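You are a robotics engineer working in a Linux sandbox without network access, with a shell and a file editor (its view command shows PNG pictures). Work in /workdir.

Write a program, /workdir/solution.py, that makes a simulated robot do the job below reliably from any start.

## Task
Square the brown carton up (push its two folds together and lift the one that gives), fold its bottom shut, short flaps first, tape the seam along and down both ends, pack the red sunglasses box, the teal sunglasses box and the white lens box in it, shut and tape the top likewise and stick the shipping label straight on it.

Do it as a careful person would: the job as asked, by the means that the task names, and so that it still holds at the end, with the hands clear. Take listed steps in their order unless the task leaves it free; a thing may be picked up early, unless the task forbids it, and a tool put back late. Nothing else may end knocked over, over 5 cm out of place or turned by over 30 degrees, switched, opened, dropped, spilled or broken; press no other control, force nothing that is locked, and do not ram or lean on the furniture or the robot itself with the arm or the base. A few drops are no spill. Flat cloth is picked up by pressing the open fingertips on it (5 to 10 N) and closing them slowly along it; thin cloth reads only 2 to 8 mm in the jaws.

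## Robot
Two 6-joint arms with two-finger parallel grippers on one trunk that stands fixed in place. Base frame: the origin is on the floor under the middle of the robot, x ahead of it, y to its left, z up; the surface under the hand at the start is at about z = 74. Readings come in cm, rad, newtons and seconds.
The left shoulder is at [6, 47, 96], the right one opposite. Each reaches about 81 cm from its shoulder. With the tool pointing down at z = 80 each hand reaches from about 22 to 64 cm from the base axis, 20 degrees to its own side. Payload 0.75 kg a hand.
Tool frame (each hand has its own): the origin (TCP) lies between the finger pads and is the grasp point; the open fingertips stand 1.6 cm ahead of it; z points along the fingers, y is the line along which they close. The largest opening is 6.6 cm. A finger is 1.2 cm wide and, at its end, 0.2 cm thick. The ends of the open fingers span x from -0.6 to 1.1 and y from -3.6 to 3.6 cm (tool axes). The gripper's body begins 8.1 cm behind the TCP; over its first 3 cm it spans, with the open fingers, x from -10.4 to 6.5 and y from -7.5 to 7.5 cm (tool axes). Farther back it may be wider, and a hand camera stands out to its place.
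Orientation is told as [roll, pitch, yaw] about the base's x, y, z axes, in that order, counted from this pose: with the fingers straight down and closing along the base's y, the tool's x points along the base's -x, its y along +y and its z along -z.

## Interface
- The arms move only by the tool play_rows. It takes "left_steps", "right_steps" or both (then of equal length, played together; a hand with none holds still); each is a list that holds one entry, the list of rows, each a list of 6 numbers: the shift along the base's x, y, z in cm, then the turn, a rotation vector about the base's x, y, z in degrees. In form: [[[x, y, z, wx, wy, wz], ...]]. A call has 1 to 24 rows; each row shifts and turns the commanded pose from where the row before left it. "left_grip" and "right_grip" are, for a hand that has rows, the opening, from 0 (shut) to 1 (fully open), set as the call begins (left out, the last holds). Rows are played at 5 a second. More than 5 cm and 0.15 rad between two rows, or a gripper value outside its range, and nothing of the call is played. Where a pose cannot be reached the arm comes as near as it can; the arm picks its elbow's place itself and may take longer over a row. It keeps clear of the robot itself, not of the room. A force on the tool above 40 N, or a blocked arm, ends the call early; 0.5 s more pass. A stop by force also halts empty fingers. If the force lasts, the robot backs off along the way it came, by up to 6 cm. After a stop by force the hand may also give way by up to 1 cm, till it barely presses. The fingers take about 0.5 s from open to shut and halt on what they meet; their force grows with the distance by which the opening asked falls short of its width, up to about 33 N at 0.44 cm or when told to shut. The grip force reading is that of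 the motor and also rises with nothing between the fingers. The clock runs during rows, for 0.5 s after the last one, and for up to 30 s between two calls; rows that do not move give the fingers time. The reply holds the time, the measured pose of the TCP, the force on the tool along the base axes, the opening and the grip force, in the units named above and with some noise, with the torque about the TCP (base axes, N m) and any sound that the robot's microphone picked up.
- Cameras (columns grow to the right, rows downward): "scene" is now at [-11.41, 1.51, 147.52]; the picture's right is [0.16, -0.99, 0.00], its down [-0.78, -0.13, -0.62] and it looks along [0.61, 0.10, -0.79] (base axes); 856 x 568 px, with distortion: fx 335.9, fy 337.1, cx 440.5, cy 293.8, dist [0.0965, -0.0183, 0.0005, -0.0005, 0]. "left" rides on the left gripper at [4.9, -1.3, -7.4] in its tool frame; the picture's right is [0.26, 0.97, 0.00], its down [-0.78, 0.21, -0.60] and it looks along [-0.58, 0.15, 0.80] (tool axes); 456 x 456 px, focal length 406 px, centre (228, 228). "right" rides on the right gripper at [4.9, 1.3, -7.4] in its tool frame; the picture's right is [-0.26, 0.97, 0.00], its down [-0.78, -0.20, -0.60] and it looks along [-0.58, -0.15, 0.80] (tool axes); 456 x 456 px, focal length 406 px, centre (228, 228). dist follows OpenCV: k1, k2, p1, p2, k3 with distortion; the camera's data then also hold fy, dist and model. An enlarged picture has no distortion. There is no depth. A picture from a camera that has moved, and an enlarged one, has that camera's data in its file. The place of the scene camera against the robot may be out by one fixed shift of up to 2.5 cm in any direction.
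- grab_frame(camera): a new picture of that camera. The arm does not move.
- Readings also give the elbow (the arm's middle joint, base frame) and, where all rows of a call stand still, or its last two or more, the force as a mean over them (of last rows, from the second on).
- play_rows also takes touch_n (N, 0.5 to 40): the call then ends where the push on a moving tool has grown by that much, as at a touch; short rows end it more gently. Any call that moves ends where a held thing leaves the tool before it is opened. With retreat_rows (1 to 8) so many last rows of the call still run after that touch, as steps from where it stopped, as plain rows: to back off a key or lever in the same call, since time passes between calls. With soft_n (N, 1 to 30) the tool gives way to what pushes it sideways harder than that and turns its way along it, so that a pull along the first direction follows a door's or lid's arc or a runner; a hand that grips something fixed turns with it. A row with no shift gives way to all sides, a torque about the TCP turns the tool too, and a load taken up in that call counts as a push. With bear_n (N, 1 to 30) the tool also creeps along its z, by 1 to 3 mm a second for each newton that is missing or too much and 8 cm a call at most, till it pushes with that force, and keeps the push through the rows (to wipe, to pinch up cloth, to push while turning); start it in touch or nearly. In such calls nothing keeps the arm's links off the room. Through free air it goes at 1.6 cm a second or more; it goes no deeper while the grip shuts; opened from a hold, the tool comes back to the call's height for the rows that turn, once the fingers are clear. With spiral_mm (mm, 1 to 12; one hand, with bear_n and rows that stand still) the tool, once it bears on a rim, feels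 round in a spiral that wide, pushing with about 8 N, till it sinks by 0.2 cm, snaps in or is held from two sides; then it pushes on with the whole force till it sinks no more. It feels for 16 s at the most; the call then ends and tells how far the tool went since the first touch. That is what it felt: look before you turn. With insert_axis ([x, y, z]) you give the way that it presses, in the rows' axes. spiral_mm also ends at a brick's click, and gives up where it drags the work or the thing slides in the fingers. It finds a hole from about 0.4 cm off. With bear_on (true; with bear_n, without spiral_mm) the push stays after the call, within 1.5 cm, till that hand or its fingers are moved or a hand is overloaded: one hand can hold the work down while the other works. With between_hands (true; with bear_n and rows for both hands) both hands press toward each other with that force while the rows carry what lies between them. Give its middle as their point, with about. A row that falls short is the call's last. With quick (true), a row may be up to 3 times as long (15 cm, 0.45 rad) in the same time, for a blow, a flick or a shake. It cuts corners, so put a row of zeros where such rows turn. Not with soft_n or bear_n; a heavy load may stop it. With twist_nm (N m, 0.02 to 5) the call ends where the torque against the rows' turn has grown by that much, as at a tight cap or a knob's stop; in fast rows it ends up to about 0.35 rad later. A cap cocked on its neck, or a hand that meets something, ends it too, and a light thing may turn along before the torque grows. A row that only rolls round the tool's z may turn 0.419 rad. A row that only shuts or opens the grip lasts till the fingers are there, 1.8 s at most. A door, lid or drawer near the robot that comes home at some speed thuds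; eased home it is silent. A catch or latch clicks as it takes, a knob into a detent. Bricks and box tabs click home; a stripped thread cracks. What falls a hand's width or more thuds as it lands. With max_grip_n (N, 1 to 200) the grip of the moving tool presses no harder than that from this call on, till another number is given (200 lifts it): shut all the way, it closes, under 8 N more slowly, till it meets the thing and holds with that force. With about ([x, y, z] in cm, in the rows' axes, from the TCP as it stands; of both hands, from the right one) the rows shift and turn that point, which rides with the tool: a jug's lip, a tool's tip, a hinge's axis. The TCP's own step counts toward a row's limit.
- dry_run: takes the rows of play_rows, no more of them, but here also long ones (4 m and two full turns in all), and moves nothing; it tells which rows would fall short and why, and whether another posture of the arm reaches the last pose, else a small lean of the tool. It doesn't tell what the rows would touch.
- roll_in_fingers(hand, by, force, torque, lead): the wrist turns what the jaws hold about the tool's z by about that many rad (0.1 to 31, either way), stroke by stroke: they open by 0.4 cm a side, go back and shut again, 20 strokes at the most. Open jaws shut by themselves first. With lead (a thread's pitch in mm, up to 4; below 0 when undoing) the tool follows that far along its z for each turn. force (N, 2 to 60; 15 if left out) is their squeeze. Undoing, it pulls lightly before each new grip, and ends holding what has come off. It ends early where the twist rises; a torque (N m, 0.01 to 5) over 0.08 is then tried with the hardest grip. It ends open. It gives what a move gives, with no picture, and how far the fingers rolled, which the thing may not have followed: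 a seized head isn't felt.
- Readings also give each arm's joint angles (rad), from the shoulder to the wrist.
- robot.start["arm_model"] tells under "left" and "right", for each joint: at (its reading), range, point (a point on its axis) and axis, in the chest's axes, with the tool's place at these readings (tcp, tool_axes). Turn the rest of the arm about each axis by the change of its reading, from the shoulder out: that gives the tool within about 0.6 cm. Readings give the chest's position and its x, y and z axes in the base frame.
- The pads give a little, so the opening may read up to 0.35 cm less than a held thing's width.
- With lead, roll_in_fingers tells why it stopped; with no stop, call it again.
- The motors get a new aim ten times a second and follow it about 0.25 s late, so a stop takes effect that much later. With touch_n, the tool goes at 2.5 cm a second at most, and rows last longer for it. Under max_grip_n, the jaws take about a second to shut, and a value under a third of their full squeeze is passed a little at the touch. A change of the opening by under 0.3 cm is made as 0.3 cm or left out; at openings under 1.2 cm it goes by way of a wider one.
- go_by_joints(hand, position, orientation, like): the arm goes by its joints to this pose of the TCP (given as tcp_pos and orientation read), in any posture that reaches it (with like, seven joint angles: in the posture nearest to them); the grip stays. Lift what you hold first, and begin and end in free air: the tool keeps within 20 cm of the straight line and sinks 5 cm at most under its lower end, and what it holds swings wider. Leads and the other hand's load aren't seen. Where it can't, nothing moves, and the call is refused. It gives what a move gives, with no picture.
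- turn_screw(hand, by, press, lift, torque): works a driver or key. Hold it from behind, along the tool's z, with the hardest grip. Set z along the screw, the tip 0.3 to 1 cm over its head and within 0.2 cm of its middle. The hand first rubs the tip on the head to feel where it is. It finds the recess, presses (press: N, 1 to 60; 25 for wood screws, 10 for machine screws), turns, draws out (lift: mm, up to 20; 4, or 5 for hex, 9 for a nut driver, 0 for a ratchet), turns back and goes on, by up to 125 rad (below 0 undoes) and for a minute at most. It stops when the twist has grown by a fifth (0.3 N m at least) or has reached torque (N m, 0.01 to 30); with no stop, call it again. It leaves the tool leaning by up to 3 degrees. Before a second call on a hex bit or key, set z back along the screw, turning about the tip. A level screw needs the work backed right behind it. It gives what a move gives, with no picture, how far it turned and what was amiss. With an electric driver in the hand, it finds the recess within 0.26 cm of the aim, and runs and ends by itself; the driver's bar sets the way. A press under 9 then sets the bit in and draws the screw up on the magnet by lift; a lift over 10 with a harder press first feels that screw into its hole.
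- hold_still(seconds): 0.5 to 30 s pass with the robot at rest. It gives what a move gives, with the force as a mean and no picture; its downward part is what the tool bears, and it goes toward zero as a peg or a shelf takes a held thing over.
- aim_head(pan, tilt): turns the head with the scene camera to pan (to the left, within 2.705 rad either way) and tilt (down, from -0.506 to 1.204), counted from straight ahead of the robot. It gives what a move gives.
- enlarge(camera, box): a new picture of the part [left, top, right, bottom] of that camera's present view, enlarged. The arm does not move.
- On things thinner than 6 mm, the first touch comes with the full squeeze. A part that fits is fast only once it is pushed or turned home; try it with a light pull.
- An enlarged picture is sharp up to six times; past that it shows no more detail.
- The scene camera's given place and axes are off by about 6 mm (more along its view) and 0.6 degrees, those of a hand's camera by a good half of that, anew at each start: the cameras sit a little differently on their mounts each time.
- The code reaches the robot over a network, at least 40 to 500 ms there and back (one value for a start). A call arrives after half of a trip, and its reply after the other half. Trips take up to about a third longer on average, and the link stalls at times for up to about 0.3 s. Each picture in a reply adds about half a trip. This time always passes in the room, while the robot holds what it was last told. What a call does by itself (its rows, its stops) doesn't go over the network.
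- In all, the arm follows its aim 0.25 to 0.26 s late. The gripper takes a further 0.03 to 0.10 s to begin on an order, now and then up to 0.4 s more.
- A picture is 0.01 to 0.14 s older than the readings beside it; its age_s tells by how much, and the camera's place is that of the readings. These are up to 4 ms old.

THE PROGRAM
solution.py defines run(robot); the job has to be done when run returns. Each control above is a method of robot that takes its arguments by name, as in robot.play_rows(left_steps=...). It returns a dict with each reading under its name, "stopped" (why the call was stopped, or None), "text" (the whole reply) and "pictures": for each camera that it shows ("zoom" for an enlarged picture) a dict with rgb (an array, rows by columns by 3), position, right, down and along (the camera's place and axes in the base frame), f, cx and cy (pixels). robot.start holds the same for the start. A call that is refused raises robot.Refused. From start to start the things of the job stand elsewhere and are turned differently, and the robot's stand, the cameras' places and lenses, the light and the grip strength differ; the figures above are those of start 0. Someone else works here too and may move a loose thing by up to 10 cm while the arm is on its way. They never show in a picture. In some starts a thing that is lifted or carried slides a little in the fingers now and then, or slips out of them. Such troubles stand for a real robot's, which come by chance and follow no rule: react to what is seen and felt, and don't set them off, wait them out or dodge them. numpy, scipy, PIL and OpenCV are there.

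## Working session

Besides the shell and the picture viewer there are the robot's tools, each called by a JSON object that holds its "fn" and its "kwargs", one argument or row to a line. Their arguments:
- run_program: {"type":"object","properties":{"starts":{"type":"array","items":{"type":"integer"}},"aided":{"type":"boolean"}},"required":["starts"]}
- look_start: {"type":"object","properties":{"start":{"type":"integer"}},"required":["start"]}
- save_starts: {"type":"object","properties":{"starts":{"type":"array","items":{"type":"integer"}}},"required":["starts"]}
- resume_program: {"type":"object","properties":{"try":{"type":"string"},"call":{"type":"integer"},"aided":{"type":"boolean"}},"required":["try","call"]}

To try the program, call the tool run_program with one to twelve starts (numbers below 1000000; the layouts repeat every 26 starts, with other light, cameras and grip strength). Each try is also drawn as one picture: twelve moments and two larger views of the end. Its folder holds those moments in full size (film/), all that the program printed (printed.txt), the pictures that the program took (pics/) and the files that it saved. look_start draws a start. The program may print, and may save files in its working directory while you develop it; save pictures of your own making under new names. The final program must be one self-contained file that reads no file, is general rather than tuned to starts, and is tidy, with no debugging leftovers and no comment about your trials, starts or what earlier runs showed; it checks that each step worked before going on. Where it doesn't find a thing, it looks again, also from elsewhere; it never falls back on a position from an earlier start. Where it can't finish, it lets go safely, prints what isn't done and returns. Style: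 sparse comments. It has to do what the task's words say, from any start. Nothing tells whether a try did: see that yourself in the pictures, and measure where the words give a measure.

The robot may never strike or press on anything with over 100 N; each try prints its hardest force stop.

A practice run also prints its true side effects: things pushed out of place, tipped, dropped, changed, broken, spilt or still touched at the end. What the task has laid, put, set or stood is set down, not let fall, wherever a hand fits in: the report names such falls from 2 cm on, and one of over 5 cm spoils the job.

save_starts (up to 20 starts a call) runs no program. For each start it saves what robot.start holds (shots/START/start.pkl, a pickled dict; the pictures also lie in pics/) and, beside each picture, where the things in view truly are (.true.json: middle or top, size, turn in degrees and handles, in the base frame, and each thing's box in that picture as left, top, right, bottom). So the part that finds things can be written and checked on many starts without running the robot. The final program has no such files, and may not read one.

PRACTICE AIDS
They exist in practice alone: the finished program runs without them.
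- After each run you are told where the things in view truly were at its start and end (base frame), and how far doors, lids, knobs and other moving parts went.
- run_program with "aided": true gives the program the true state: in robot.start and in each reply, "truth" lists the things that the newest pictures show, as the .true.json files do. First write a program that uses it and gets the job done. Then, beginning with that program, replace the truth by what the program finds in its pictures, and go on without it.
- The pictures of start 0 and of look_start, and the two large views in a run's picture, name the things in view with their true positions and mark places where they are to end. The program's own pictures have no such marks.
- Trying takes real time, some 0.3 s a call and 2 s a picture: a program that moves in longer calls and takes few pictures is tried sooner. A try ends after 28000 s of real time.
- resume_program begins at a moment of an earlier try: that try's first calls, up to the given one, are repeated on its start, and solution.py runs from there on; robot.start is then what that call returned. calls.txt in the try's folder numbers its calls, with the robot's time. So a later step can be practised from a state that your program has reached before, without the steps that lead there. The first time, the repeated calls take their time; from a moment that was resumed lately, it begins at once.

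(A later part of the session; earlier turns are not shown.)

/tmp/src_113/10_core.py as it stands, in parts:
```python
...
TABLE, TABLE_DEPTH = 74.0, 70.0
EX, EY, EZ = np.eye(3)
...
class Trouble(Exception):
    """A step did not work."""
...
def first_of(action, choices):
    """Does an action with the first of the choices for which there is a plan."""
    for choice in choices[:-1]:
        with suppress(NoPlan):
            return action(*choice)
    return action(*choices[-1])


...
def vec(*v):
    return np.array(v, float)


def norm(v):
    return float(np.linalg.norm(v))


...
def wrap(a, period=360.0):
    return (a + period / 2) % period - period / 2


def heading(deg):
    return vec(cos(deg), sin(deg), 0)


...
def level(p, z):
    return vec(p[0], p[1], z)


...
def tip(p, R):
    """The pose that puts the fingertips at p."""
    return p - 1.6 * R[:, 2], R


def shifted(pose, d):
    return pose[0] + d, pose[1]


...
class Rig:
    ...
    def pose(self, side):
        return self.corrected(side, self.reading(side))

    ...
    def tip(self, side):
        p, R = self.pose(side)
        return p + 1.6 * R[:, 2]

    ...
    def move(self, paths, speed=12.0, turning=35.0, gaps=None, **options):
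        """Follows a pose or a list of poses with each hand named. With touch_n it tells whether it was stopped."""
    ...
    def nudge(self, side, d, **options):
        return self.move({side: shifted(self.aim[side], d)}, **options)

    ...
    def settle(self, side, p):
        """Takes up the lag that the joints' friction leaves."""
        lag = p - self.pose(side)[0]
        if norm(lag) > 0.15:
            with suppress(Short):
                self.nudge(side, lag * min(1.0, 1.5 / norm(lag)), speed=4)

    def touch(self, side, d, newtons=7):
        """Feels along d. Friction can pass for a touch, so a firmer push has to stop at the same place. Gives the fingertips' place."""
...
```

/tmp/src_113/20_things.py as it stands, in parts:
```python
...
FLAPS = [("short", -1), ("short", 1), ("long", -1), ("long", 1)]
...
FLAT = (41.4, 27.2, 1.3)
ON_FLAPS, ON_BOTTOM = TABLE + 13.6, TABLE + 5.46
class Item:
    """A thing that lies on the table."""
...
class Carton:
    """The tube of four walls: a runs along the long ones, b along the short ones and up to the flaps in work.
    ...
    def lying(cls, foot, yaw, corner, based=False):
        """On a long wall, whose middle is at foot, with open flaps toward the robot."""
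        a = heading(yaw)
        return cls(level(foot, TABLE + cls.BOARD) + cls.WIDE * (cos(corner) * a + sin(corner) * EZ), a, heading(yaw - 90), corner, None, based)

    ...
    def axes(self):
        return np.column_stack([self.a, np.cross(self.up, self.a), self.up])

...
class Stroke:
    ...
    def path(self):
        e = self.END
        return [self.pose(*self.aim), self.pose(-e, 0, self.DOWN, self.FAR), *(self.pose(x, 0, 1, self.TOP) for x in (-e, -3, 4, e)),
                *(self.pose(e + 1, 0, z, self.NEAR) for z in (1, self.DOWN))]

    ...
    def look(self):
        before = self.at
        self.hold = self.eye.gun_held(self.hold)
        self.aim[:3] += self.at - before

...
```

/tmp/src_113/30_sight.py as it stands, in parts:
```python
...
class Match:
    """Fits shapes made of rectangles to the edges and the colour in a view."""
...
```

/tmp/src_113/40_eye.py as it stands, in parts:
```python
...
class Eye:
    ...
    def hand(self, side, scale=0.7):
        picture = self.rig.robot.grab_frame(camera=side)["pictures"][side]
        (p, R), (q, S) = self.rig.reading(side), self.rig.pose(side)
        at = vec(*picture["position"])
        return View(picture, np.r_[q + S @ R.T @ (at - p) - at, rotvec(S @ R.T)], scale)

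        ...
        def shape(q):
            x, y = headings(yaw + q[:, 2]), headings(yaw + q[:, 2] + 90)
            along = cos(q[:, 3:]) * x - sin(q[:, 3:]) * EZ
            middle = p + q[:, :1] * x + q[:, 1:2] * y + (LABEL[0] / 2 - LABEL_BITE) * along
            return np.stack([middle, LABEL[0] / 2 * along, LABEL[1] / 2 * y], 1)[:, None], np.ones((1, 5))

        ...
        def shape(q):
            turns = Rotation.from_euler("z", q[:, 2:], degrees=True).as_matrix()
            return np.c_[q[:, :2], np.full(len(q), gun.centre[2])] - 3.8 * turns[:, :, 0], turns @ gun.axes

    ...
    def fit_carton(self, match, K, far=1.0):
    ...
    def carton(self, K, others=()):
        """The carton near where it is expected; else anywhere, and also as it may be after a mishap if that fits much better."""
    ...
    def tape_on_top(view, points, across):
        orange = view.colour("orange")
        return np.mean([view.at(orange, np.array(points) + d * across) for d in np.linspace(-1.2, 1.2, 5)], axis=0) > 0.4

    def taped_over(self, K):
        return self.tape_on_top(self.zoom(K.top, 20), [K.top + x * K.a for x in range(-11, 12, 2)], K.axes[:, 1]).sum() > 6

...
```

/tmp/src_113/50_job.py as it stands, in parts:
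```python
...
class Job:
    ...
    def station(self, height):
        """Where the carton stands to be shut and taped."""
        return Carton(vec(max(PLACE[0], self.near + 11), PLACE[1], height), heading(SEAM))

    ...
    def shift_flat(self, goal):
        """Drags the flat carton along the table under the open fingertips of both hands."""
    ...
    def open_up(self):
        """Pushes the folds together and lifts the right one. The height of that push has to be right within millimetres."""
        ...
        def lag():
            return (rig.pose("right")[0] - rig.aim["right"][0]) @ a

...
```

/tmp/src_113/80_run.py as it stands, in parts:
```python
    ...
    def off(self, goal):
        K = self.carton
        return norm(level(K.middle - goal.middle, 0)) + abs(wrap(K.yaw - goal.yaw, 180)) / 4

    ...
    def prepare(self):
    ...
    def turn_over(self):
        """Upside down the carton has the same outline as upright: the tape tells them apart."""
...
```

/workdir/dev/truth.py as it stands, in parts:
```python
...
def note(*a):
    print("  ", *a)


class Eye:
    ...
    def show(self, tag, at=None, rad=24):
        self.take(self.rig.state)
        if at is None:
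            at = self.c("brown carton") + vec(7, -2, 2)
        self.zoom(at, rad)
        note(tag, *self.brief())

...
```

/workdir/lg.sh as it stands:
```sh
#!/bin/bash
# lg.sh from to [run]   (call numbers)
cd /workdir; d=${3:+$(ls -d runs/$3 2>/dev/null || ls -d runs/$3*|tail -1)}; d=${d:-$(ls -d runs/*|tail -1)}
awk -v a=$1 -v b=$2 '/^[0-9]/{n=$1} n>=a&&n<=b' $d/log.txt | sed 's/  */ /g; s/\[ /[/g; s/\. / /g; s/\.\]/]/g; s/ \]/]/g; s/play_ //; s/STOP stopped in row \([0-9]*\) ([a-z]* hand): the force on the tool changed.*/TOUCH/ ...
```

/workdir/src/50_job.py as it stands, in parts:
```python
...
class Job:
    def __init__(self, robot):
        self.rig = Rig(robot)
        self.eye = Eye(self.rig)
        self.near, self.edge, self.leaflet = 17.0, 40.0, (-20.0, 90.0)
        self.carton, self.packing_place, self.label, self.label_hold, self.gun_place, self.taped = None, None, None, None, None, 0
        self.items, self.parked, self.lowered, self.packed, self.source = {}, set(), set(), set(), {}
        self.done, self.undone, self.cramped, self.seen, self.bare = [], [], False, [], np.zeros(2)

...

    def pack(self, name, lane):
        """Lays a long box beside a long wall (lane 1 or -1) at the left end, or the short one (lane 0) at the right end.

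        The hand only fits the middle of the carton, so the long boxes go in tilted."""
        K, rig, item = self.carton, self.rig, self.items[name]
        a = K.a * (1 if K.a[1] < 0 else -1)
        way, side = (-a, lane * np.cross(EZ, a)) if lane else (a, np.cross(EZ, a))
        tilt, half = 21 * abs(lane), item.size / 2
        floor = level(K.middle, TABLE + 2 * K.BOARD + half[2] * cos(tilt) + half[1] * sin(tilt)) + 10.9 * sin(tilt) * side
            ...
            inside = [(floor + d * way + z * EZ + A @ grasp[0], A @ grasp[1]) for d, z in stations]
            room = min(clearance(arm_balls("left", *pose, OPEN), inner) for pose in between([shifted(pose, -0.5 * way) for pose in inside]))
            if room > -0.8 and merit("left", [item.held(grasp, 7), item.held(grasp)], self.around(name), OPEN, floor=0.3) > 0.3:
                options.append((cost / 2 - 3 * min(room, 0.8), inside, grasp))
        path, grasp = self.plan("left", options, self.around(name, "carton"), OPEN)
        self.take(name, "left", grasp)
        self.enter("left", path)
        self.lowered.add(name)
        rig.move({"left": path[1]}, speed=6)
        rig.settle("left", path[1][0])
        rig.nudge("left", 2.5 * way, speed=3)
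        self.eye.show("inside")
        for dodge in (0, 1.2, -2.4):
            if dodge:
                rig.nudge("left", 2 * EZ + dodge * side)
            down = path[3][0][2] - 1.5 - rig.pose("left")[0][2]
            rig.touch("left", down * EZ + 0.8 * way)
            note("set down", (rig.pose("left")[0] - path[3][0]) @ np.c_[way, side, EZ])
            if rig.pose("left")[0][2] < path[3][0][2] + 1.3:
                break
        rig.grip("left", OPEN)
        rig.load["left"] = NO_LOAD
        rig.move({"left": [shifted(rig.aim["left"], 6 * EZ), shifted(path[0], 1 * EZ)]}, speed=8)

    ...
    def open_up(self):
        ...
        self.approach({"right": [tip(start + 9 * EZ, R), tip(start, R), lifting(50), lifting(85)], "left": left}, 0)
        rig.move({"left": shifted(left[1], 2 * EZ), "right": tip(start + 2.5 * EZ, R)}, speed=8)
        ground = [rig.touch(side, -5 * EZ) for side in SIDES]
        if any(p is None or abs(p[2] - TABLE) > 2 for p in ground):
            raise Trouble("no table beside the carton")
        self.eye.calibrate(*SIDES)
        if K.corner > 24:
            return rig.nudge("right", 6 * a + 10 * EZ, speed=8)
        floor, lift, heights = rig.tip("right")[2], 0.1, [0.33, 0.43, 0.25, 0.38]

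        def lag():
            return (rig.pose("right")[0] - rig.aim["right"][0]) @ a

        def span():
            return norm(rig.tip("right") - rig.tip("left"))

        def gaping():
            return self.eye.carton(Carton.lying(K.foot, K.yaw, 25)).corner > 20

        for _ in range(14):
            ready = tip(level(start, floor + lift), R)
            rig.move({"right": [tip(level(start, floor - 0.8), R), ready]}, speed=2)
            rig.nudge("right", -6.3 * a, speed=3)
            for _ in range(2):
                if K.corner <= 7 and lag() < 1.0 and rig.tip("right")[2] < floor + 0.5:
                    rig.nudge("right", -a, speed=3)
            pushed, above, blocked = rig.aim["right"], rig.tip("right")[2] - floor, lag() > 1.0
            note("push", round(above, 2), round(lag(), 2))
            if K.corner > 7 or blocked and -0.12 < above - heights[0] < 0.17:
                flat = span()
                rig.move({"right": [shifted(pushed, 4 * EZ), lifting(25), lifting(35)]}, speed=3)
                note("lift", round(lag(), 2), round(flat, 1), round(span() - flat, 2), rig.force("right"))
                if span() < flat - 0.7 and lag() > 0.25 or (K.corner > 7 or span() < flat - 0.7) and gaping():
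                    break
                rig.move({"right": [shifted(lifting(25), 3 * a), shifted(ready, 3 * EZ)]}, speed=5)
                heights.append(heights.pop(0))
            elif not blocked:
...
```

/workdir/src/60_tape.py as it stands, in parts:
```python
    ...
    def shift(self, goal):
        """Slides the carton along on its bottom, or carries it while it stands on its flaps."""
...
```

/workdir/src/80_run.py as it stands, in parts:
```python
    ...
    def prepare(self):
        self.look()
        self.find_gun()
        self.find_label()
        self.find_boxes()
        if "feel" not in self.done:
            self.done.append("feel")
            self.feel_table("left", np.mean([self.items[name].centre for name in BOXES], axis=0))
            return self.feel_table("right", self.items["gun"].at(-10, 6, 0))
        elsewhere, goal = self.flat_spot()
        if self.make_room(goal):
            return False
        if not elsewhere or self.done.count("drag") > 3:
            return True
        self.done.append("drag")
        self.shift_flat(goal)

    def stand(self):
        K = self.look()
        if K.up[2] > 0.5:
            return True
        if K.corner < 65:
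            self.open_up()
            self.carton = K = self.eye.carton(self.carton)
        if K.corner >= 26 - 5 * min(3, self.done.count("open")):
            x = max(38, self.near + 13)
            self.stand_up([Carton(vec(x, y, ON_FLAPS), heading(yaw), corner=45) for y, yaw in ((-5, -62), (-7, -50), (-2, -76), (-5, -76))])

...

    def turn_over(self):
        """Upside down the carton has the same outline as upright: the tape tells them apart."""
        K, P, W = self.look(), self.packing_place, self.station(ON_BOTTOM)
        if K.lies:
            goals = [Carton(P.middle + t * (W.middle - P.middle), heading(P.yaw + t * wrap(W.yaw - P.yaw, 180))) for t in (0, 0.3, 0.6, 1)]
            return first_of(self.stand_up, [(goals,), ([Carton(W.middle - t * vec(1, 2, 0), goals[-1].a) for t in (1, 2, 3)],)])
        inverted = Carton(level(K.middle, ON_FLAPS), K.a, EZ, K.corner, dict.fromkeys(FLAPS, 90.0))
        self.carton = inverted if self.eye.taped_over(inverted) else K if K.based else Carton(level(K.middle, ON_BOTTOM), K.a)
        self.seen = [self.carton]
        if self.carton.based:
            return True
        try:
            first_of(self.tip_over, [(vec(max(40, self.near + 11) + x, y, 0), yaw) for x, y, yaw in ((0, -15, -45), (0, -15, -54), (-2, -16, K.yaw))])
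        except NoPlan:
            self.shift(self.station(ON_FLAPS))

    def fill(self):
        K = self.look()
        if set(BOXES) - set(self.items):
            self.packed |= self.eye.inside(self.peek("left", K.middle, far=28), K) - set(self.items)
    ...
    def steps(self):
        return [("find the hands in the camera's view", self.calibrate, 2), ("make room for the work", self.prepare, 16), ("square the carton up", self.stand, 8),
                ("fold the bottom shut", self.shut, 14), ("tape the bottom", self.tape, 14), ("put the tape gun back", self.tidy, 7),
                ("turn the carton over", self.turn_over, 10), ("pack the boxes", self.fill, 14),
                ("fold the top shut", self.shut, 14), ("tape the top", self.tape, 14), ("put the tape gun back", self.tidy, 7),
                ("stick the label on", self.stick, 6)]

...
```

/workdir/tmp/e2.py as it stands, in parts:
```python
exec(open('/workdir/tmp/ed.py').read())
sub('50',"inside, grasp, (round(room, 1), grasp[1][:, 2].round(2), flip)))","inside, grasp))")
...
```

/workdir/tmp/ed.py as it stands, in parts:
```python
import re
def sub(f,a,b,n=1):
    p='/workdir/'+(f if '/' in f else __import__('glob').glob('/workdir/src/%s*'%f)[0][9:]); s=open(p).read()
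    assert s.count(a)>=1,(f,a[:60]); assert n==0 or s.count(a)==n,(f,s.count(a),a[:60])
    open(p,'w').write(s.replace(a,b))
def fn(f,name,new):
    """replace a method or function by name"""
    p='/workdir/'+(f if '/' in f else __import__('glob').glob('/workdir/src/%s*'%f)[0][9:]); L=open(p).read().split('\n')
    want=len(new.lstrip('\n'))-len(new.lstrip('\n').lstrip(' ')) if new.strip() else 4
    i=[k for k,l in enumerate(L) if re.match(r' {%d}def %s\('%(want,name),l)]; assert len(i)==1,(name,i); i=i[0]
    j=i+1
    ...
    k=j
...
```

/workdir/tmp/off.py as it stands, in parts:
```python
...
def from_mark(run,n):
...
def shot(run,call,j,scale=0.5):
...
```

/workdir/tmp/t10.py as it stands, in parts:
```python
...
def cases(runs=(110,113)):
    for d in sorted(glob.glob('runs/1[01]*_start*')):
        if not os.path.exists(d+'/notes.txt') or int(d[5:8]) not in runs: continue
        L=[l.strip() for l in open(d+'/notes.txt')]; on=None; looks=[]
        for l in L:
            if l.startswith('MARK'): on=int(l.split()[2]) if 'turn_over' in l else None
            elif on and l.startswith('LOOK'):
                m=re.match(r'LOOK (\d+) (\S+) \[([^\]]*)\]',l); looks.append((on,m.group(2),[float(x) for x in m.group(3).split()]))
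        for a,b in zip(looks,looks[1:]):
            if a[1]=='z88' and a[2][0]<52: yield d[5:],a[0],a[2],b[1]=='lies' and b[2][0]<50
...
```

```bash
cd /workdir; W=140 ./lg.sh 863 876 113_start89; W=140 ./lg.sh 902 911 113_start89; W=140 ./lg.sh 941 953 113_start89; grep -l "passed its limit" runs/1[01]*/notes.txt | while read f; do echo $f $(grep -B30 "passed its limit" $f | grep MARK | tail -1 | awk '{print $2}') $(grep -o "limit at [0-9]* N" $f | awk '{print $3}'); done
```

```text
863 L d[-0.1 -0.1 8] tip[35.5 31.6 82.5] F[0 0 -4] g5.4 
864 L d[16.9 -14.7 25.5] tip[54 16.2 109] F[-4 2 -3] g5.4 
865 L d[-20.3 -13.8 -10.4] tip[32.6 2.8 98.4] F[-4 5 -3] g5.4 
866 go_by {hand: left} L d[0 0 0] tip[32.1 2.9 97.6] F[2 -2 1] g5.4 
867 L d[0.1 -0.4 -18.9] tip[32.1 1.4 83.3] F[-4 9 29] g5.4 
868 L d[-0.1 0.4 -1.4] tip[32 1 83.2] F[-1 3 -0] g5.4 STOP stopped in row 2 (left hand): the force on the tool passed its limit at 48 N (the
869 L d[-0 0.1 8] tip[31.9 1.3 89.1] F[-1 -0 -3] g5.4 
870 L d[0.8 0.6 2.3] tip[32.5 1.8 91.3] F[-0 -0 -2] g5.4 
871 L d[0.8 0.6 2.3] tip[33.4 2.4 93.8] F[-0 -0 -2] g5.4 
872 L d[20.4 19.3 11.7] tip[56.1 21.3 106.3] F[5 -2 1] g5.4 
873 L d[-18.7 9.3 -24.1] tip[35.6 31.3 83.4] F[3 -2 -2] g5.4 
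874 go_by {hand: left} L d[0 0 0] tip[35.5 31.4 83.1] F[1 -1 0] g5.4 
875 L d[0.1 0.1 -5.2] tip[35.7 31.5 78] F[0 -0 1] g5.4 
876 {touch_n: 7} L d[0.1 0.1 -3.9] tip[35.7 31.5 75.9] F[-1 -1 1] g5.4 TOUCH
902 {left_grip: 0.0} L d[0 -0 0] tip[35 31.2 75.8] F[-0 -0 7] g5.4 
903 L d[-0.1 -0.1 8] tip[34.1 31.6 82.3] F[0 0 -4] g5.4 
904 L d[19.1 -12.8 26.9] tip[54.9 17.9 110.2] F[-6 2 -4] g5.4 
905 L d[-21.5 -15.5 -12.3] tip[32.1 2.9 97.8] F[-4 6 -3] g5.4 
906 L d[0.1 -0.4 -18.9] tip[32.3 1.3 83.1] F[-4 9 27] g5.4 
907 L d[-0.1 0.3 -1.5] tip[32.1 0.8 83] F[-2 3 4] g5.4 STOP stopped in row 2 (left hand): the force on the tool passed its limit at 50 N (th
908 L d[-0 0.1 8] tip[31.9 1.2 89.1] F[-0 0 -4] g5.4 
909 L d[0.8 0.6 2.3] tip[32.6 1.5 91.4] F[-1 0 -3] g5.4 
910 L d[0.8 0.6 2.3] tip[33.7 2.2 93.7] F[-0 -0 -3] g5.4 
911 L d[19.9 18.3 12.4] tip[55.4 20 106.7] F[6 -3 0] g5.4 
941 {left_grip: 0.0} L d[0 -0 0] tip[35.2 30.7 76.2] F[0 1 5] g5.4 
942 L d[-0.1 -0.1 8] tip[34.2 30.9 82.8] F[-0 -0 -4] g5.4 
943 L d[16.5 -15.3 24.6] tip[52.3 15 108.2] F[-3 2 -2] g5.4 
944 L d[-19.2 -12.9 -10.3] tip[32 2.3 98.1] F[-4 6 -3] g5.4 
945 L d[0.1 -0.4 -18.9] tip[31.9 1.8 79.5] F[1 -1 1] g5.4 
946 L d[-0.1 -0.1 0.4] tip[31.9 1.9 79.4] F[-1 2 1] g5.4 
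947 L d[-1.2 2.1 -0] tip[30.2 4 78.5] F[4 -6 2] g5.3 
948 enlar {camera: scene} 
949 {touch_n: 7} L d[-0.5 0.9 -2.2] tip[30 4.3 78.5] F[-2 3 -1] g5.3 TOUCH
950 {touch_n: 12} L d[-0.7 1.2 -3] tip[30 4.3 78.2] F[-2 -0 0] g5.4 TOUCH
951 {touch_n: 12} L d[-0.6 1.1 -2.7] tip[29.9 4.6 78.2] F[-3 2 -2] g5.4 TOUCH
952 {left_grip: 1.0} L d[0 -0 0] tip[29.9 4.6 78.2] F[-1 1 0] g6.6 
953 L d[1.7 -2.4 21.6] tip[32.1 2 99.8] F[-4 6 -2] g6.6 
MARK fill
runs/103_start13/notes.txt stick 45
runs/103_start16/notes.txt prepare 40
runs/104_start1/notes.txt calibrate 58 48
runs/104_start10/notes.txt 55
runs/104_start15/notes.txt calibrate 46 51 57
runs/104_start16/notes.txt calibrate 50 44
runs/104_start3/notes.txt calibrate 40
runs/105_start45/notes.txt fill 44 48 46 47 48 51 51
runs/105_start47/notes.txt tape 40
runs/106_start26/notes.txt fetch 47 40
runs/106_start27/notes.txt fetch 40 40
runs/113_start89/notes.txt fill 48 50
runs/113_start94/notes.txt stand 40
```

```bash
cd /workdir; python3 tmp/pp.py 3 520 113.89:834 113.89:l843 113.89:l889 113.89:l928 113.89:948 113.89:l958; grep -h "set down" runs/113_start*/notes.txt | wc -l; for s in 84 85 87 88 91 92 93 95; do sed -n '/MARK fill/,/MARK shut/p' runs/113_start$s/log.txt | grep " -18\.\| -19\.\| -1[45]\.[0-9]*\] tip" | sed 's/  */ /g' | grep "d\[ *-\?0" | cut -c1-90; done
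```

```text
66
636 play_ L d[ 0. 0.1 -19. ] tip[35.1 2.6 78. ] F[ 1. -1. 0.] g5.3 
666 play_ L d[ 0.2 -0.2 -19.1] tip[28.4 -1.2 79. ] F[ 0. -2. 1.] g5.3 
610 play_ L d[ 0. 0. -19.] tip[39. 5.6 78.2] F[ 0. 0. -0.] g5.3 
639 play_ L d[ -0.2 0. -18.9] tip[30.5 3.2 78.3] F[ 1. -1. 1.] g5.3 
641 play_ L d[ -0.1 -0.1 -19.1] tip[35.3 2. 78.5] F[ 0. -1. 0.] g5.3 
671 play_ L d[ 0.1 0.1 -19. ] tip[27.6 -0.2 78.6] F[ 2. -0. 1.] g5.3 
797 play_ L d[ -0.1 -0. -19. ] tip[39. 5.9 78.7] F[ 1. -2. -0.] g5.3 
827 play_ L d[ -0.1 0.1 -18.9] tip[31.1 3.9 78.5] F[ 1. -1. 0.] g5.3 
880 play_ L d[ 0.7 -5.7 -18.4] tip[37.3 2.7 96.2] F[-2. 2. -1.] g4.9 
674 play_ L d[ 0.1 0.1 -18.9] tip[35.3 3.3 78.6] F[ 1. -2. 0.] g5.3 
727 play_ L d[ 0. -0.2 -19. ] tip[28.5 -0.6 78.8] F[ 1. -1. 0.] g5.3 
659 play_ L d[ 0. -0.3 -19.1] tip[41.1 6. 78.6] F[ 1. -2. 0.] g5.3 
691 play_ L d[ -0. 0. -19.] tip[33.8 3.4 78.3] F[ 0. -1. 0.] g5.3 
749 play_ L d[ 0.8 -0.9 -15.2] tip[39.8 2.9 97. ] F[ 1. -0. 1.] g4.9 
708 play_ L d[ 0.2 0.1 -19. ] tip[35.8 4.3 78.3] F[ 1. -2. 0.] g5.3 
738 play_ L d[ 0.2 -0.4 -19.1] tip[28.4 0.6 79.2] F[ 0. -0. 0.] g5.3 
818 play_ L d[ -0.1 -0.1 -19.1] tip[37.1 2.9 78.4] F[ 1. -2. -0.] g5.3 
848 play_ L d[ 0.1 0.1 -19.1] tip[29.4 1. 78.6] F[ 1. -1. 0.] g5.3 
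```

View /workdir/tmp/m.png

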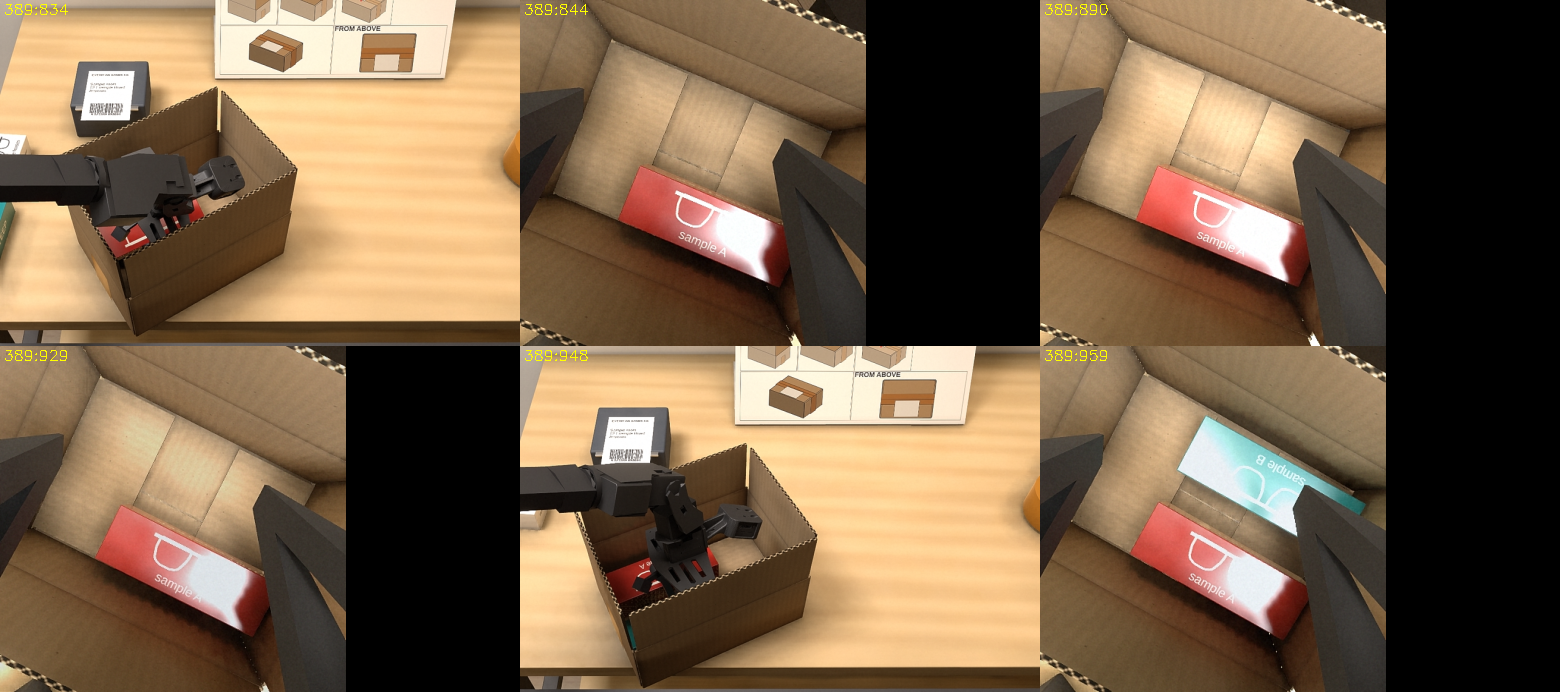

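```bash
cd /workdir; cat > tmp/e1.py <<'E'
exec(open('/workdir/tmp/ed.py').read())
sub('50','''        rig.move({"left": path[1]}, speed=6)
        rig.settle("left", path[1][0])
        rig.nudge("left", 2.5 * way, speed=3)
        self.eye.show("inside")
        for dodge in (0, 1.2, -2.4):
            if dodge:
                rig.nudge("left", 2 * EZ + dodge * side)
            down = path[3][0][2] - 1.5 - rig.pose("left")[0][2]
            rig.touch("left", down * EZ + 0.8 * way)
            note("set down", (rig.pose("left")[0] - path[3][0]) @ np.c_[way, side, EZ])
            if rig.pose("left")[0][2] < path[3][0][2] + 1.3:
                break
''','''        slant = level(path[1][0] - path[0][0], 0) * 8 / (stations[0][1] - low)
        rig.move({"left": shifted(path[1], 8 * EZ - slant)}, speed=6)
        if not self.sink(path[1][0][2] + 0.6, 1.5, slant, -side):
            raise Trouble("the hand doesn't get into the carton")
        rig.settle("left", path[1][0])
        rig.nudge("left", 2.5 * way, speed=3)
        self.eye.show("inside")
        self.sink(path[3][0][2] - 1.5, 2.8, 0.8 * way, 1.2 * side)
        note("set down", (rig.pose("left")[0] - path[3][0]) @ np.c_[way, side, EZ])
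''')
sub('50','''    def pack(self, name, lane):''','''    def sink(self, height, near_enough, slant, aside):
        """Feels down to a height with the left hand. If it lands on an edge it tries to either side."""
        rig = self.rig
        for dodge in (0, 1, -2):
            if dodge:
                rig.nudge("left", 2 * EZ + dodge * aside)
            rig.touch("left", (height - rig.pose("left")[0][2]) * EZ + slant * (dodge == 0), 9)
            note("sink", dodge, rig.pose("left")[0][2] - height)
            if rig.pose("left")[0][2] < height + near_enough:
                return True
        return False

    def pack(self, name, lane):''')
sub('50','''        floor, lift, heights = rig.tip("right")[2], 0.1, [0.33, 0.43, 0.25, 0.38]''','''        floor, lift, far, heights = rig.tip("right")[2], 0.1, 5.7 if K.corner <= 7 else 6.3, [0.33, 0.43, 0.25, 0.38]''')
sub('50','''rig.nudge("right", -6.3 * a, speed=3)''','''rig.nudge("right", -far * a, speed=3)''')
sub('50','''            note("push", round(above, 2), round(lag(), 2))
''','''            note("push", round(above, 2), round(lag(), 2), round(far, 2))
            if blocked and K.corner <= 7:
                far = np.clip((ready[0] - pushed[0]) @ a + 1.9 - lag(), 5, 8)
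''')
sub('80','''        if not elsewhere or self.done.count("drag") > 3:
            return True
''','''        if not elsewhere or self.done.count("drag") > 3:
            self.flat_place = Item(self.carton.middle, self.carton.yaw, FLAT)
            return True
''')
sub('80','''        if K.corner < 65:
            self.open_up()''','''        if K.corner <= 7 and norm(level(K.middle - self.flat_place.centre, 0)) > 3.5:
            self.done.append("restore")
            self.shift_flat(self.flat_place) if self.done.count("restore") == 1 else self.prepare()
            return False
        if K.corner < 65:
            self.open_up()''')
sub('80','("square the carton up", self.stand, 8)','("square the carton up", self.stand, 12)')
sub('50','''        self.carton, self.packing_place, self.label, self.label_hold, self.gun_place, self.taped = None, None, None, None, None, 0''','''        self.carton, self.label, self.label_hold, self.taped = None, None, None, 0
        self.flat_place, self.packing_place, self.gun_place = None, None, None''')
fn('80','turn_over','''    def turn_over(self):
        """Upside down the carton has much the same outline as lying or upright: the tape tells them apart."""
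        K, P, W = self.look(), self.packing_place, self.station(ON_BOTTOM)
        inverted = Carton(level(K.middle + 4.5 * K.up, ON_FLAPS), K.a, EZ, K.corner, dict.fromkeys(FLAPS, 90.0))
        if self.eye.taped_over(inverted):
            K = self.eye.carton(inverted)
        elif not K.based:
            K = Carton(level(K.middle, ON_BOTTOM), K.a)
        self.carton, self.seen = K, [K]
        if K.lies:
            goals = [Carton(P.middle + t * (W.middle - P.middle), heading(P.yaw + t * wrap(W.yaw - P.yaw, 180))) for t in (0, 0.3, 0.6, 1)]
            return first_of(self.stand_up, [(goals,), ([Carton(W.middle - t * vec(1, 2, 0), goals[-1].a) for t in (1, 2, 3)],)])
        if K.based:
            return True
        try:
            first_of(self.tip_over, [(vec(max(40, self.near + 11) + x, y, 0), yaw) for x, y, yaw in ((0, -15, -45), (0, -15, -54), (-2, -16, K.yaw))])
        except NoPlan:
            self.shift(self.station(ON_FLAPS))
''')
E
python3 tmp/e1.py; sed -n '/def shape/,/def carton(/p' src/40_eye.py; grep -n "def row" -A6 src/40_eye.py
```

```text
        def shape(q):
            x, y = headings(yaw + q[:, 2]), headings(yaw + q[:, 2] + 90)
            along = cos(q[:, 3:]) * x - sin(q[:, 3:]) * EZ
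            middle = p + q[:, :1] * x + q[:, 1:2] * y + (LABEL[0] / 2 - LABEL_BITE) * along
            return np.stack([middle, LABEL[0] / 2 * along, LABEL[1] / 2 * y], 1)[:, None], np.ones((1, 5))

        view = self.zoom(p + 4 * heading(yaw), 13)
        q, score, share = Match(view, p, "white", 0.25, self.arms(view)).search(shape, (0, 0, 0, 8), (0.8, 0.8, 25, 2), 1500)
        note("in hand", q, score, share)
        return q[:3] if share > 0.6 and score > 10 else None

    def label_on_feeder(self, view):
        dark, front = blur(view.colour("black"), 1), np.array([(-3.5, y, -z) for y in (-2, 0, 2) for z in (4, 5, 6)])
        spots = [p for p in self.spots(view, view.colour("white"), LABEL_HEIGHT, 8) if view.at(dark, p + front).mean() > 0.25]
        return next(filter(None, (self.sheet(view, p, 0) for p in spots)), None)

    def label_on(self, K):
        view = self.scene()
        spots = self.spots(view, view.colour("white"), K.top[2], 8, within=block(K.top, K.axes, (26, 19, 2)))
        return self.sheet(view, spots[0], K.yaw) if spots else None

    @staticmethod
    def hub_error(view, gun):
        """How far the red hub of a gun that lies on its side is seen from where it should be. Part of its rim is enough."""
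        hub = gun.at(*GUN_PARTS[1][0])
        least, errors = 8 * view.pixels_per_cm(hub) ** 2, []
        red = blobs(opened(view.colour("red") > 0.5, 3), least)
        for ring in blobs(view.colour("orange") > 0.5, least) if not gun.roll else ():
            hull = cv2.convexHull(ring.astype(np.int32))
            for patch in (p for p in red if cv2.pointPolygonTest(hull, tuple(filled(p)), False) > 0):
                rim = view.on_plane(cv2.convexHull(patch.astype(np.int32))[:, 0], TABLE + GUN[2])[:, :2]
                middle = least_squares(lambda c: np.hypot(*(rim - c).T) - GUN_HUB, rim.mean(0), loss="soft_l1", f_scale=0.1).x
                errors.append(level(middle - hub[:2], 0))
        return min(errors, key=norm, default=np.zeros(3))

    def behind(self, view, K):
        """What the arms and the standing carton hide."""
        mask = self.arms(view).astype(np.uint8)
        for m, u, v in self.shape(K)(self.row(K)[None])[0][0] if K.corner > 14 else ():
            cv2.fillConvexPoly(mask, view.project(np.array([m + u + v, m + u - v, m - u - v, m - u + v])).astype(np.int32), 1)
        return mask > 0

    @staticmethod
    def fit_gun(match, p, rest):
        gun = resting_gun(p, 0, *rest)

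        def shape(q):
            turns = Rotation.from_euler("z", q[:, 2:], degrees=True).as_matrix()
            return np.c_[q[:, :2], np.full(len(q), gun.centre[2])] - 3.8 * turns[:, :, 0], turns @ gun.axes

        q, score, share = match.search(shape, (p[0], p[1], 0), (4.5, 4.5, 110), 4000)
        return score, share, resting_gun(shape(q[None])[0][0], wrap(q[2]), *rest)

    def gun(self, view, K, matches, seeds):
        """The best fit of the tape gun, however it lies, after its score. The matches keep what the views have shown."""
        best = 0, None
        for p in self.spots(view, view.colour("orange") * ~self.behind(view, K), TABLE + 4, 9)[:3] + seeds:
            close = self.closer(view, p, 28)
            match = SkinMatch(close, p, self.behind(close, K), [m for m in matches if norm(m.view.origin - close.origin) > 1])
            fits = [self.fit_gun(match, p, rest) for rest in GUN_RESTS]
            score, share, gun = max(fits, key=lambda f: f[0])
            note("gun", gun.centre, round(gun.yaw, 1), gun.roll, gun.rise, [(round(f[0]), round(f[1], 2)) for f in fits])
            error = self.hub_error(close, gun)
            gun.centre += error * (norm(error) < 1.5)
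            if min(score, 140 * share) > best[0]:
                best, matches[:] = (min(score, 140 * share), gun), match.earlier + [match]
            if best[0] > GUN_SURE:
                break
        return best

    def gun_held(self, hold):
        """How the gun sits in the right hand."""
        p, R = self.rig.pose("right")

        def shape(holds):
            middles, axes = gun_in_hand(holds)
            return p + middles @ R.T, R @ axes

        middle, axes = shape(hold)
        view = self.zoom(middle + axes @ (7, -1, 0), 14)
        match = GunMatch(view, middle, "red", 2, np.zeros(view.rgb.shape[:2], bool))
        seen, _, share = match.search(shape, hold, (0.8, 0.5, 5, 6))
        note("held", seen, share)
        return seen if share > 0.58 and np.abs(seen[2:]).max() < 25 else hold

    @staticmethod
    def fit_box(match, name, guess, spread, size):
        q, score, share = match.search(lambda q: box_panels(q, size, TABLE, name != "white"), guess, spread, 600)
        return score * (1.06 if tuple(size) == BOXES[name] else 1), share, Item(q, q[2], size)

    def boxes(self, view, names, avoid, K):
        """The boxes on the table, on whichever face they lie."""
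        found = {}
        before = self.shape(K)(self.row(K)[None])[0][0] if K.corner > 14 else ()
        match = Match(view, vec(45, 10, TABLE), "red", 0.4, self.arms(view), before)
        for name in names:
            x, y, z = BOXES[name]
            likeness = view.colour(name)
            match.colour = 0.4 * (2 * likeness - 1)
            places = self.spots(view, likeness, TABLE + 3.5, (x + y) / 2.5, avoid)
            fits = [self.fit_box(match, name, (p[0], p[1], 0), (x / 10, x / 10, 60), BOXES[name]) for p in places]
            for _, _, item in sorted(fits, key=lambda f: -f[0])[:2]:
                close = self.closer(view, item.centre, x / 2 + 5)
                fine = Match(close, item.centre, name, 0.4, self.arms(close), before)
                sizes = [(x, y, z), (x, z, y)] + [(y, z, x), (z, y, x)] * (x < 10)
                fits = [self.fit_box(fine, name, (*item.centre[:2], item.yaw), (0.6, 0.6, 8), size) for size in sizes]
                score, share, item = max(fits, key=lambda f: f[0])
                note("box", name, item.centre, [(round(f[0]), round(f[1], 2)) for f in fits])
                if share > (0.68 if name == "white" or item.size[2] > 6 else 0.5) and score > 1.5 * x and item.centre[0] < self.near + 43:
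                    found[name] = item
                    break
        return found

    def inside(self, view, K):
        """The boxes that are to be seen in the open carton. The glare on the long ones is not taken for the white one."""
        grid = K.middle + np.array(list(product(np.arange(-11, 11.1, 0.5), np.arange(-7.5, 7.6, 0.5), [-0.8]))) @ K.axes.T
        grain = view.pixels_per_cm(K.middle) * 0.6
        seen = {name: view.at(opened(view.colour(colour) > 0.5, grain), grid) for name, colour in zip(BOXES, ("red", "teal", "pale"))}
        along = (grid - K.middle) @ K.a * -np.sign(K.a[1])
        seen["white"] &= along > 1.5 + percentile(along, seen["red"] | seen["teal"], 98)
        note("inside", {name: 0.25 * cells.sum() for name, cells in seen.items()})
        return {name for name, cells in seen.items() if 0.25 * cells.sum() > 5}

    # ------------------------------------------------------------ the carton

    @staticmethod
    def shape(K):
        return lambda q: carton_panels(q, None if K.lies else K.middle[2], K.based, K.sealed)

    @staticmethod
    def row(K):
        return vec(*(K.foot if K.lies else K.middle)[:2], K.yaw, K.corner, *K.flaps.values())

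    def fit_carton(self, match, K, far=1.0):
        fixed, free = K.sealed or K.lies and not K.based, not K.based and min(K.flaps.values()) < 60
        spread = (4 * far, 4 * far, 12 * far, (9 + 9 * K.lies) * far * free) + (12 * (not fixed),) * 4
        q, score, share = match.search(self.shape(K), self.row(K), spread, int(2500 * far))
        if K.lies:
            seen, share = Carton.lying(q, wrap(q[2]), max(q[3], 2), K.based), share / np.interp(q[3], [6, 14], [0.62, 1])
        else:
            seen = Carton(level(q, K.middle[2]), heading(q[2]), EZ, q[3], dict(zip(FLAPS, q[4:])))
        return score, share, seen

    def carton(self, K, others=()):
281:    def row(K):
282-        return vec(*(K.foot if K.lies else K.middle)[:2], K.yaw, K.corner, *K.flaps.values())
283-
284-    def fit_carton(self, match, K, far=1.0):
285-        fixed, free = K.sealed or K.lies and not K.based, not K.based and min(K.flaps.values()) < 60
286-        spread = (4 * far, 4 * far, 12 * far, (9 + 9 * K.lies) * far * free) + (12 * (not fixed),) * 4
287-        q, score, share = match.search(self.shape(K), self.row(K), spread, int(2500 * far))
```

```bash
cd /workdir; cat > tmp/t14.py <<'E'
exec(open('/workdir/tmp/off.py').read())
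import re,os
for d in sorted(glob.glob('runs/113_start*')):
    on=None
    for l in map(str.strip,open(d+'/notes.txt')):
        if l.startswith('MARK'): on=int(l.split()[2]) if 'turn_over' in l else None
        elif on and l.startswith('LOOK'):
            m=re.match(r'LOOK (\d+) (\S+) \[([^\]]*)\]',l); v=[float(x) for x in m.group(3).split()]
            if m.group(2)!='lies': continue
            j=from_mark(d[5:],on); K=Carton.lying(vec(*v[:2],TABLE),v[2],90,True); view=shot(d[5:],int(m.group(1)),j)
            I=Carton(level(K.middle + 4.5 * K.up, ON_FLAPS), K.a, EZ, K.corner, dict.fromkeys(FLAPS, 90.0))
            o=[int(Eye.tape_on_top(view,[I.top+x*I.a+s*I.b for x in range(-11,12,2)],I.axes[:,1]).sum()) for s in (-4,-3,-2,-1,0,1,2,3,4)]
            f=[j.eye.fit_carton(Match(view,K.middle,'brown',0.08,np.zeros(view.rgb.shape[:2],bool)),C) for C in (K,I)]
            print(d[5:],m.group(1),o,[(round(x[0]),round(x[1],2)) for x in f],I.middle,f[1][2].middle)
E
python3 tmp/t14.py
```

```text
113_start84 577 [0, 0, 0, 0, 0, 0, 0, 0, 1] [(146, 0.81), (84, 0.51)] [ 40.8 -14.6  87.6] [ 39.4 -14.1  87.6]
113_start85 548 [0, 0, 0, 0, 0, 0, 0, 0, 0] [(161, 0.79), (108, 0.54)] [ 41.1 -14.4  87.6] [ 39.7 -14.1  87.6]
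113_start86 612 [0, 6, 12, 12, 12, 11, 0, 0, 0] [(125, 0.63), (163, 0.83)] [49.1 -5.8 87.6] [47.5 -5.5 87.6]
113_start86 624 [0, 8, 11, 11, 11, 11, 0, 0, 0] [(123, 0.62), (161, 0.82)] [49.3 -6.  87.6] [47.5 -5.5 87.6]
113_start86 645 [0, 1, 12, 12, 12, 12, 0, 0, 0] [(120, 0.61), (168, 0.85)] [52.2 -2.4 87.6] [51.3 -2.2 87.6]
113_start86 667 [0, 0, 12, 12, 12, 12, 11, 0, 0] [(124, 0.64), (165, 0.84)] [54.6  0.3 87.6] [53.6  0.6 87.6]
113_start87 580 [0, 0, 0, 0, 0, 0, 0, 0, 0] [(139, 0.72), (77, 0.43)] [ 42.9 -13.9  87.6] [ 41.6 -13.4  87.6]
113_start88 736 [0, 0, 0, 0, 0, 0, 0, 0, 0] [(158, 0.8), (77, 0.4)] [ 41.1 -13.7  87.6] [ 39.9 -13.1  87.6]
113_start89 769 [0, 0, 0, 0, 0, 0, 0, 0, 0] [(158, 0.79), (98, 0.51)] [ 40.6 -15.   87.6] [ 39.4 -14.6  87.6]
113_start90 910 [0, 0, 0, 0, 0, 0, 0, 0, 0] [(160, 0.81), (96, 0.51)] [ 41.4 -13.4  87.6] [ 40.  -13.   87.6]
113_start91 614 [0, 0, 0, 0, 0, 0, 0, 0, 0] [(143, 0.75), (92, 0.51)] [ 40.8 -14.5  87.6] [ 39.7 -14.1  87.6]
113_start92 600 [0, 0, 0, 0, 0, 0, 0, 0, 0] [(151, 0.77), (95, 0.49)] [ 39.5 -15.6  87.6] [ 38.3 -15.5  87.6]
113_start93 648 [0, 0, 0, 0, 0, 0, 0, 1, 0] [(151, 0.79), (92, 0.51)] [ 42.2 -12.9  87.6] [ 40.8 -12.3  87.6]
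113_start95 757 [0, 0, 0, 0, 0, 0, 0, 0, 0] [(146, 0.75), (97, 0.52)] [ 41.8 -13.1  87.6] [ 40.5 -13.   87.6]
```

```bash
cd /workdir; sed -i 's/K.middle + 4.5 \* K.up, ON_FLAPS/K.middle + 5.2 * K.up, ON_FLAPS/' src/80_run.py; for s in 84 85 87 88 89 91 92 93 95; do echo $s $(grep "tape \[" runs/113_start$s/notes.txt | sed 's/ //g; s/tape//; s/111111111111/T/; s/\[000000000000\]\[000\]\[000\]/-/' | tr '\n' ' '); done; python3 - <<'E'
import cv2,numpy as np
im=cv2.imread('/workdir/runs/113_start89/film.png'); print(im.shape)
E
```

```text
84 - [T][111][111] - [T][111][111]
85 - [T][111][111] - [T][111][111]
87 - [T][111][111] - [T][111][111]
88 - - [T][111][111] - [T][111][111]
89 - - [T][111][111] - [T][111][111]
91 - [T][111][111] - [T][111][111]
92 - - [T][111][111] - [T][111][111]
93 - [T][111][111] - [T][111][111]
95 - [T][111][111] - [T][111][111]
(1000, 1280, 3)
```

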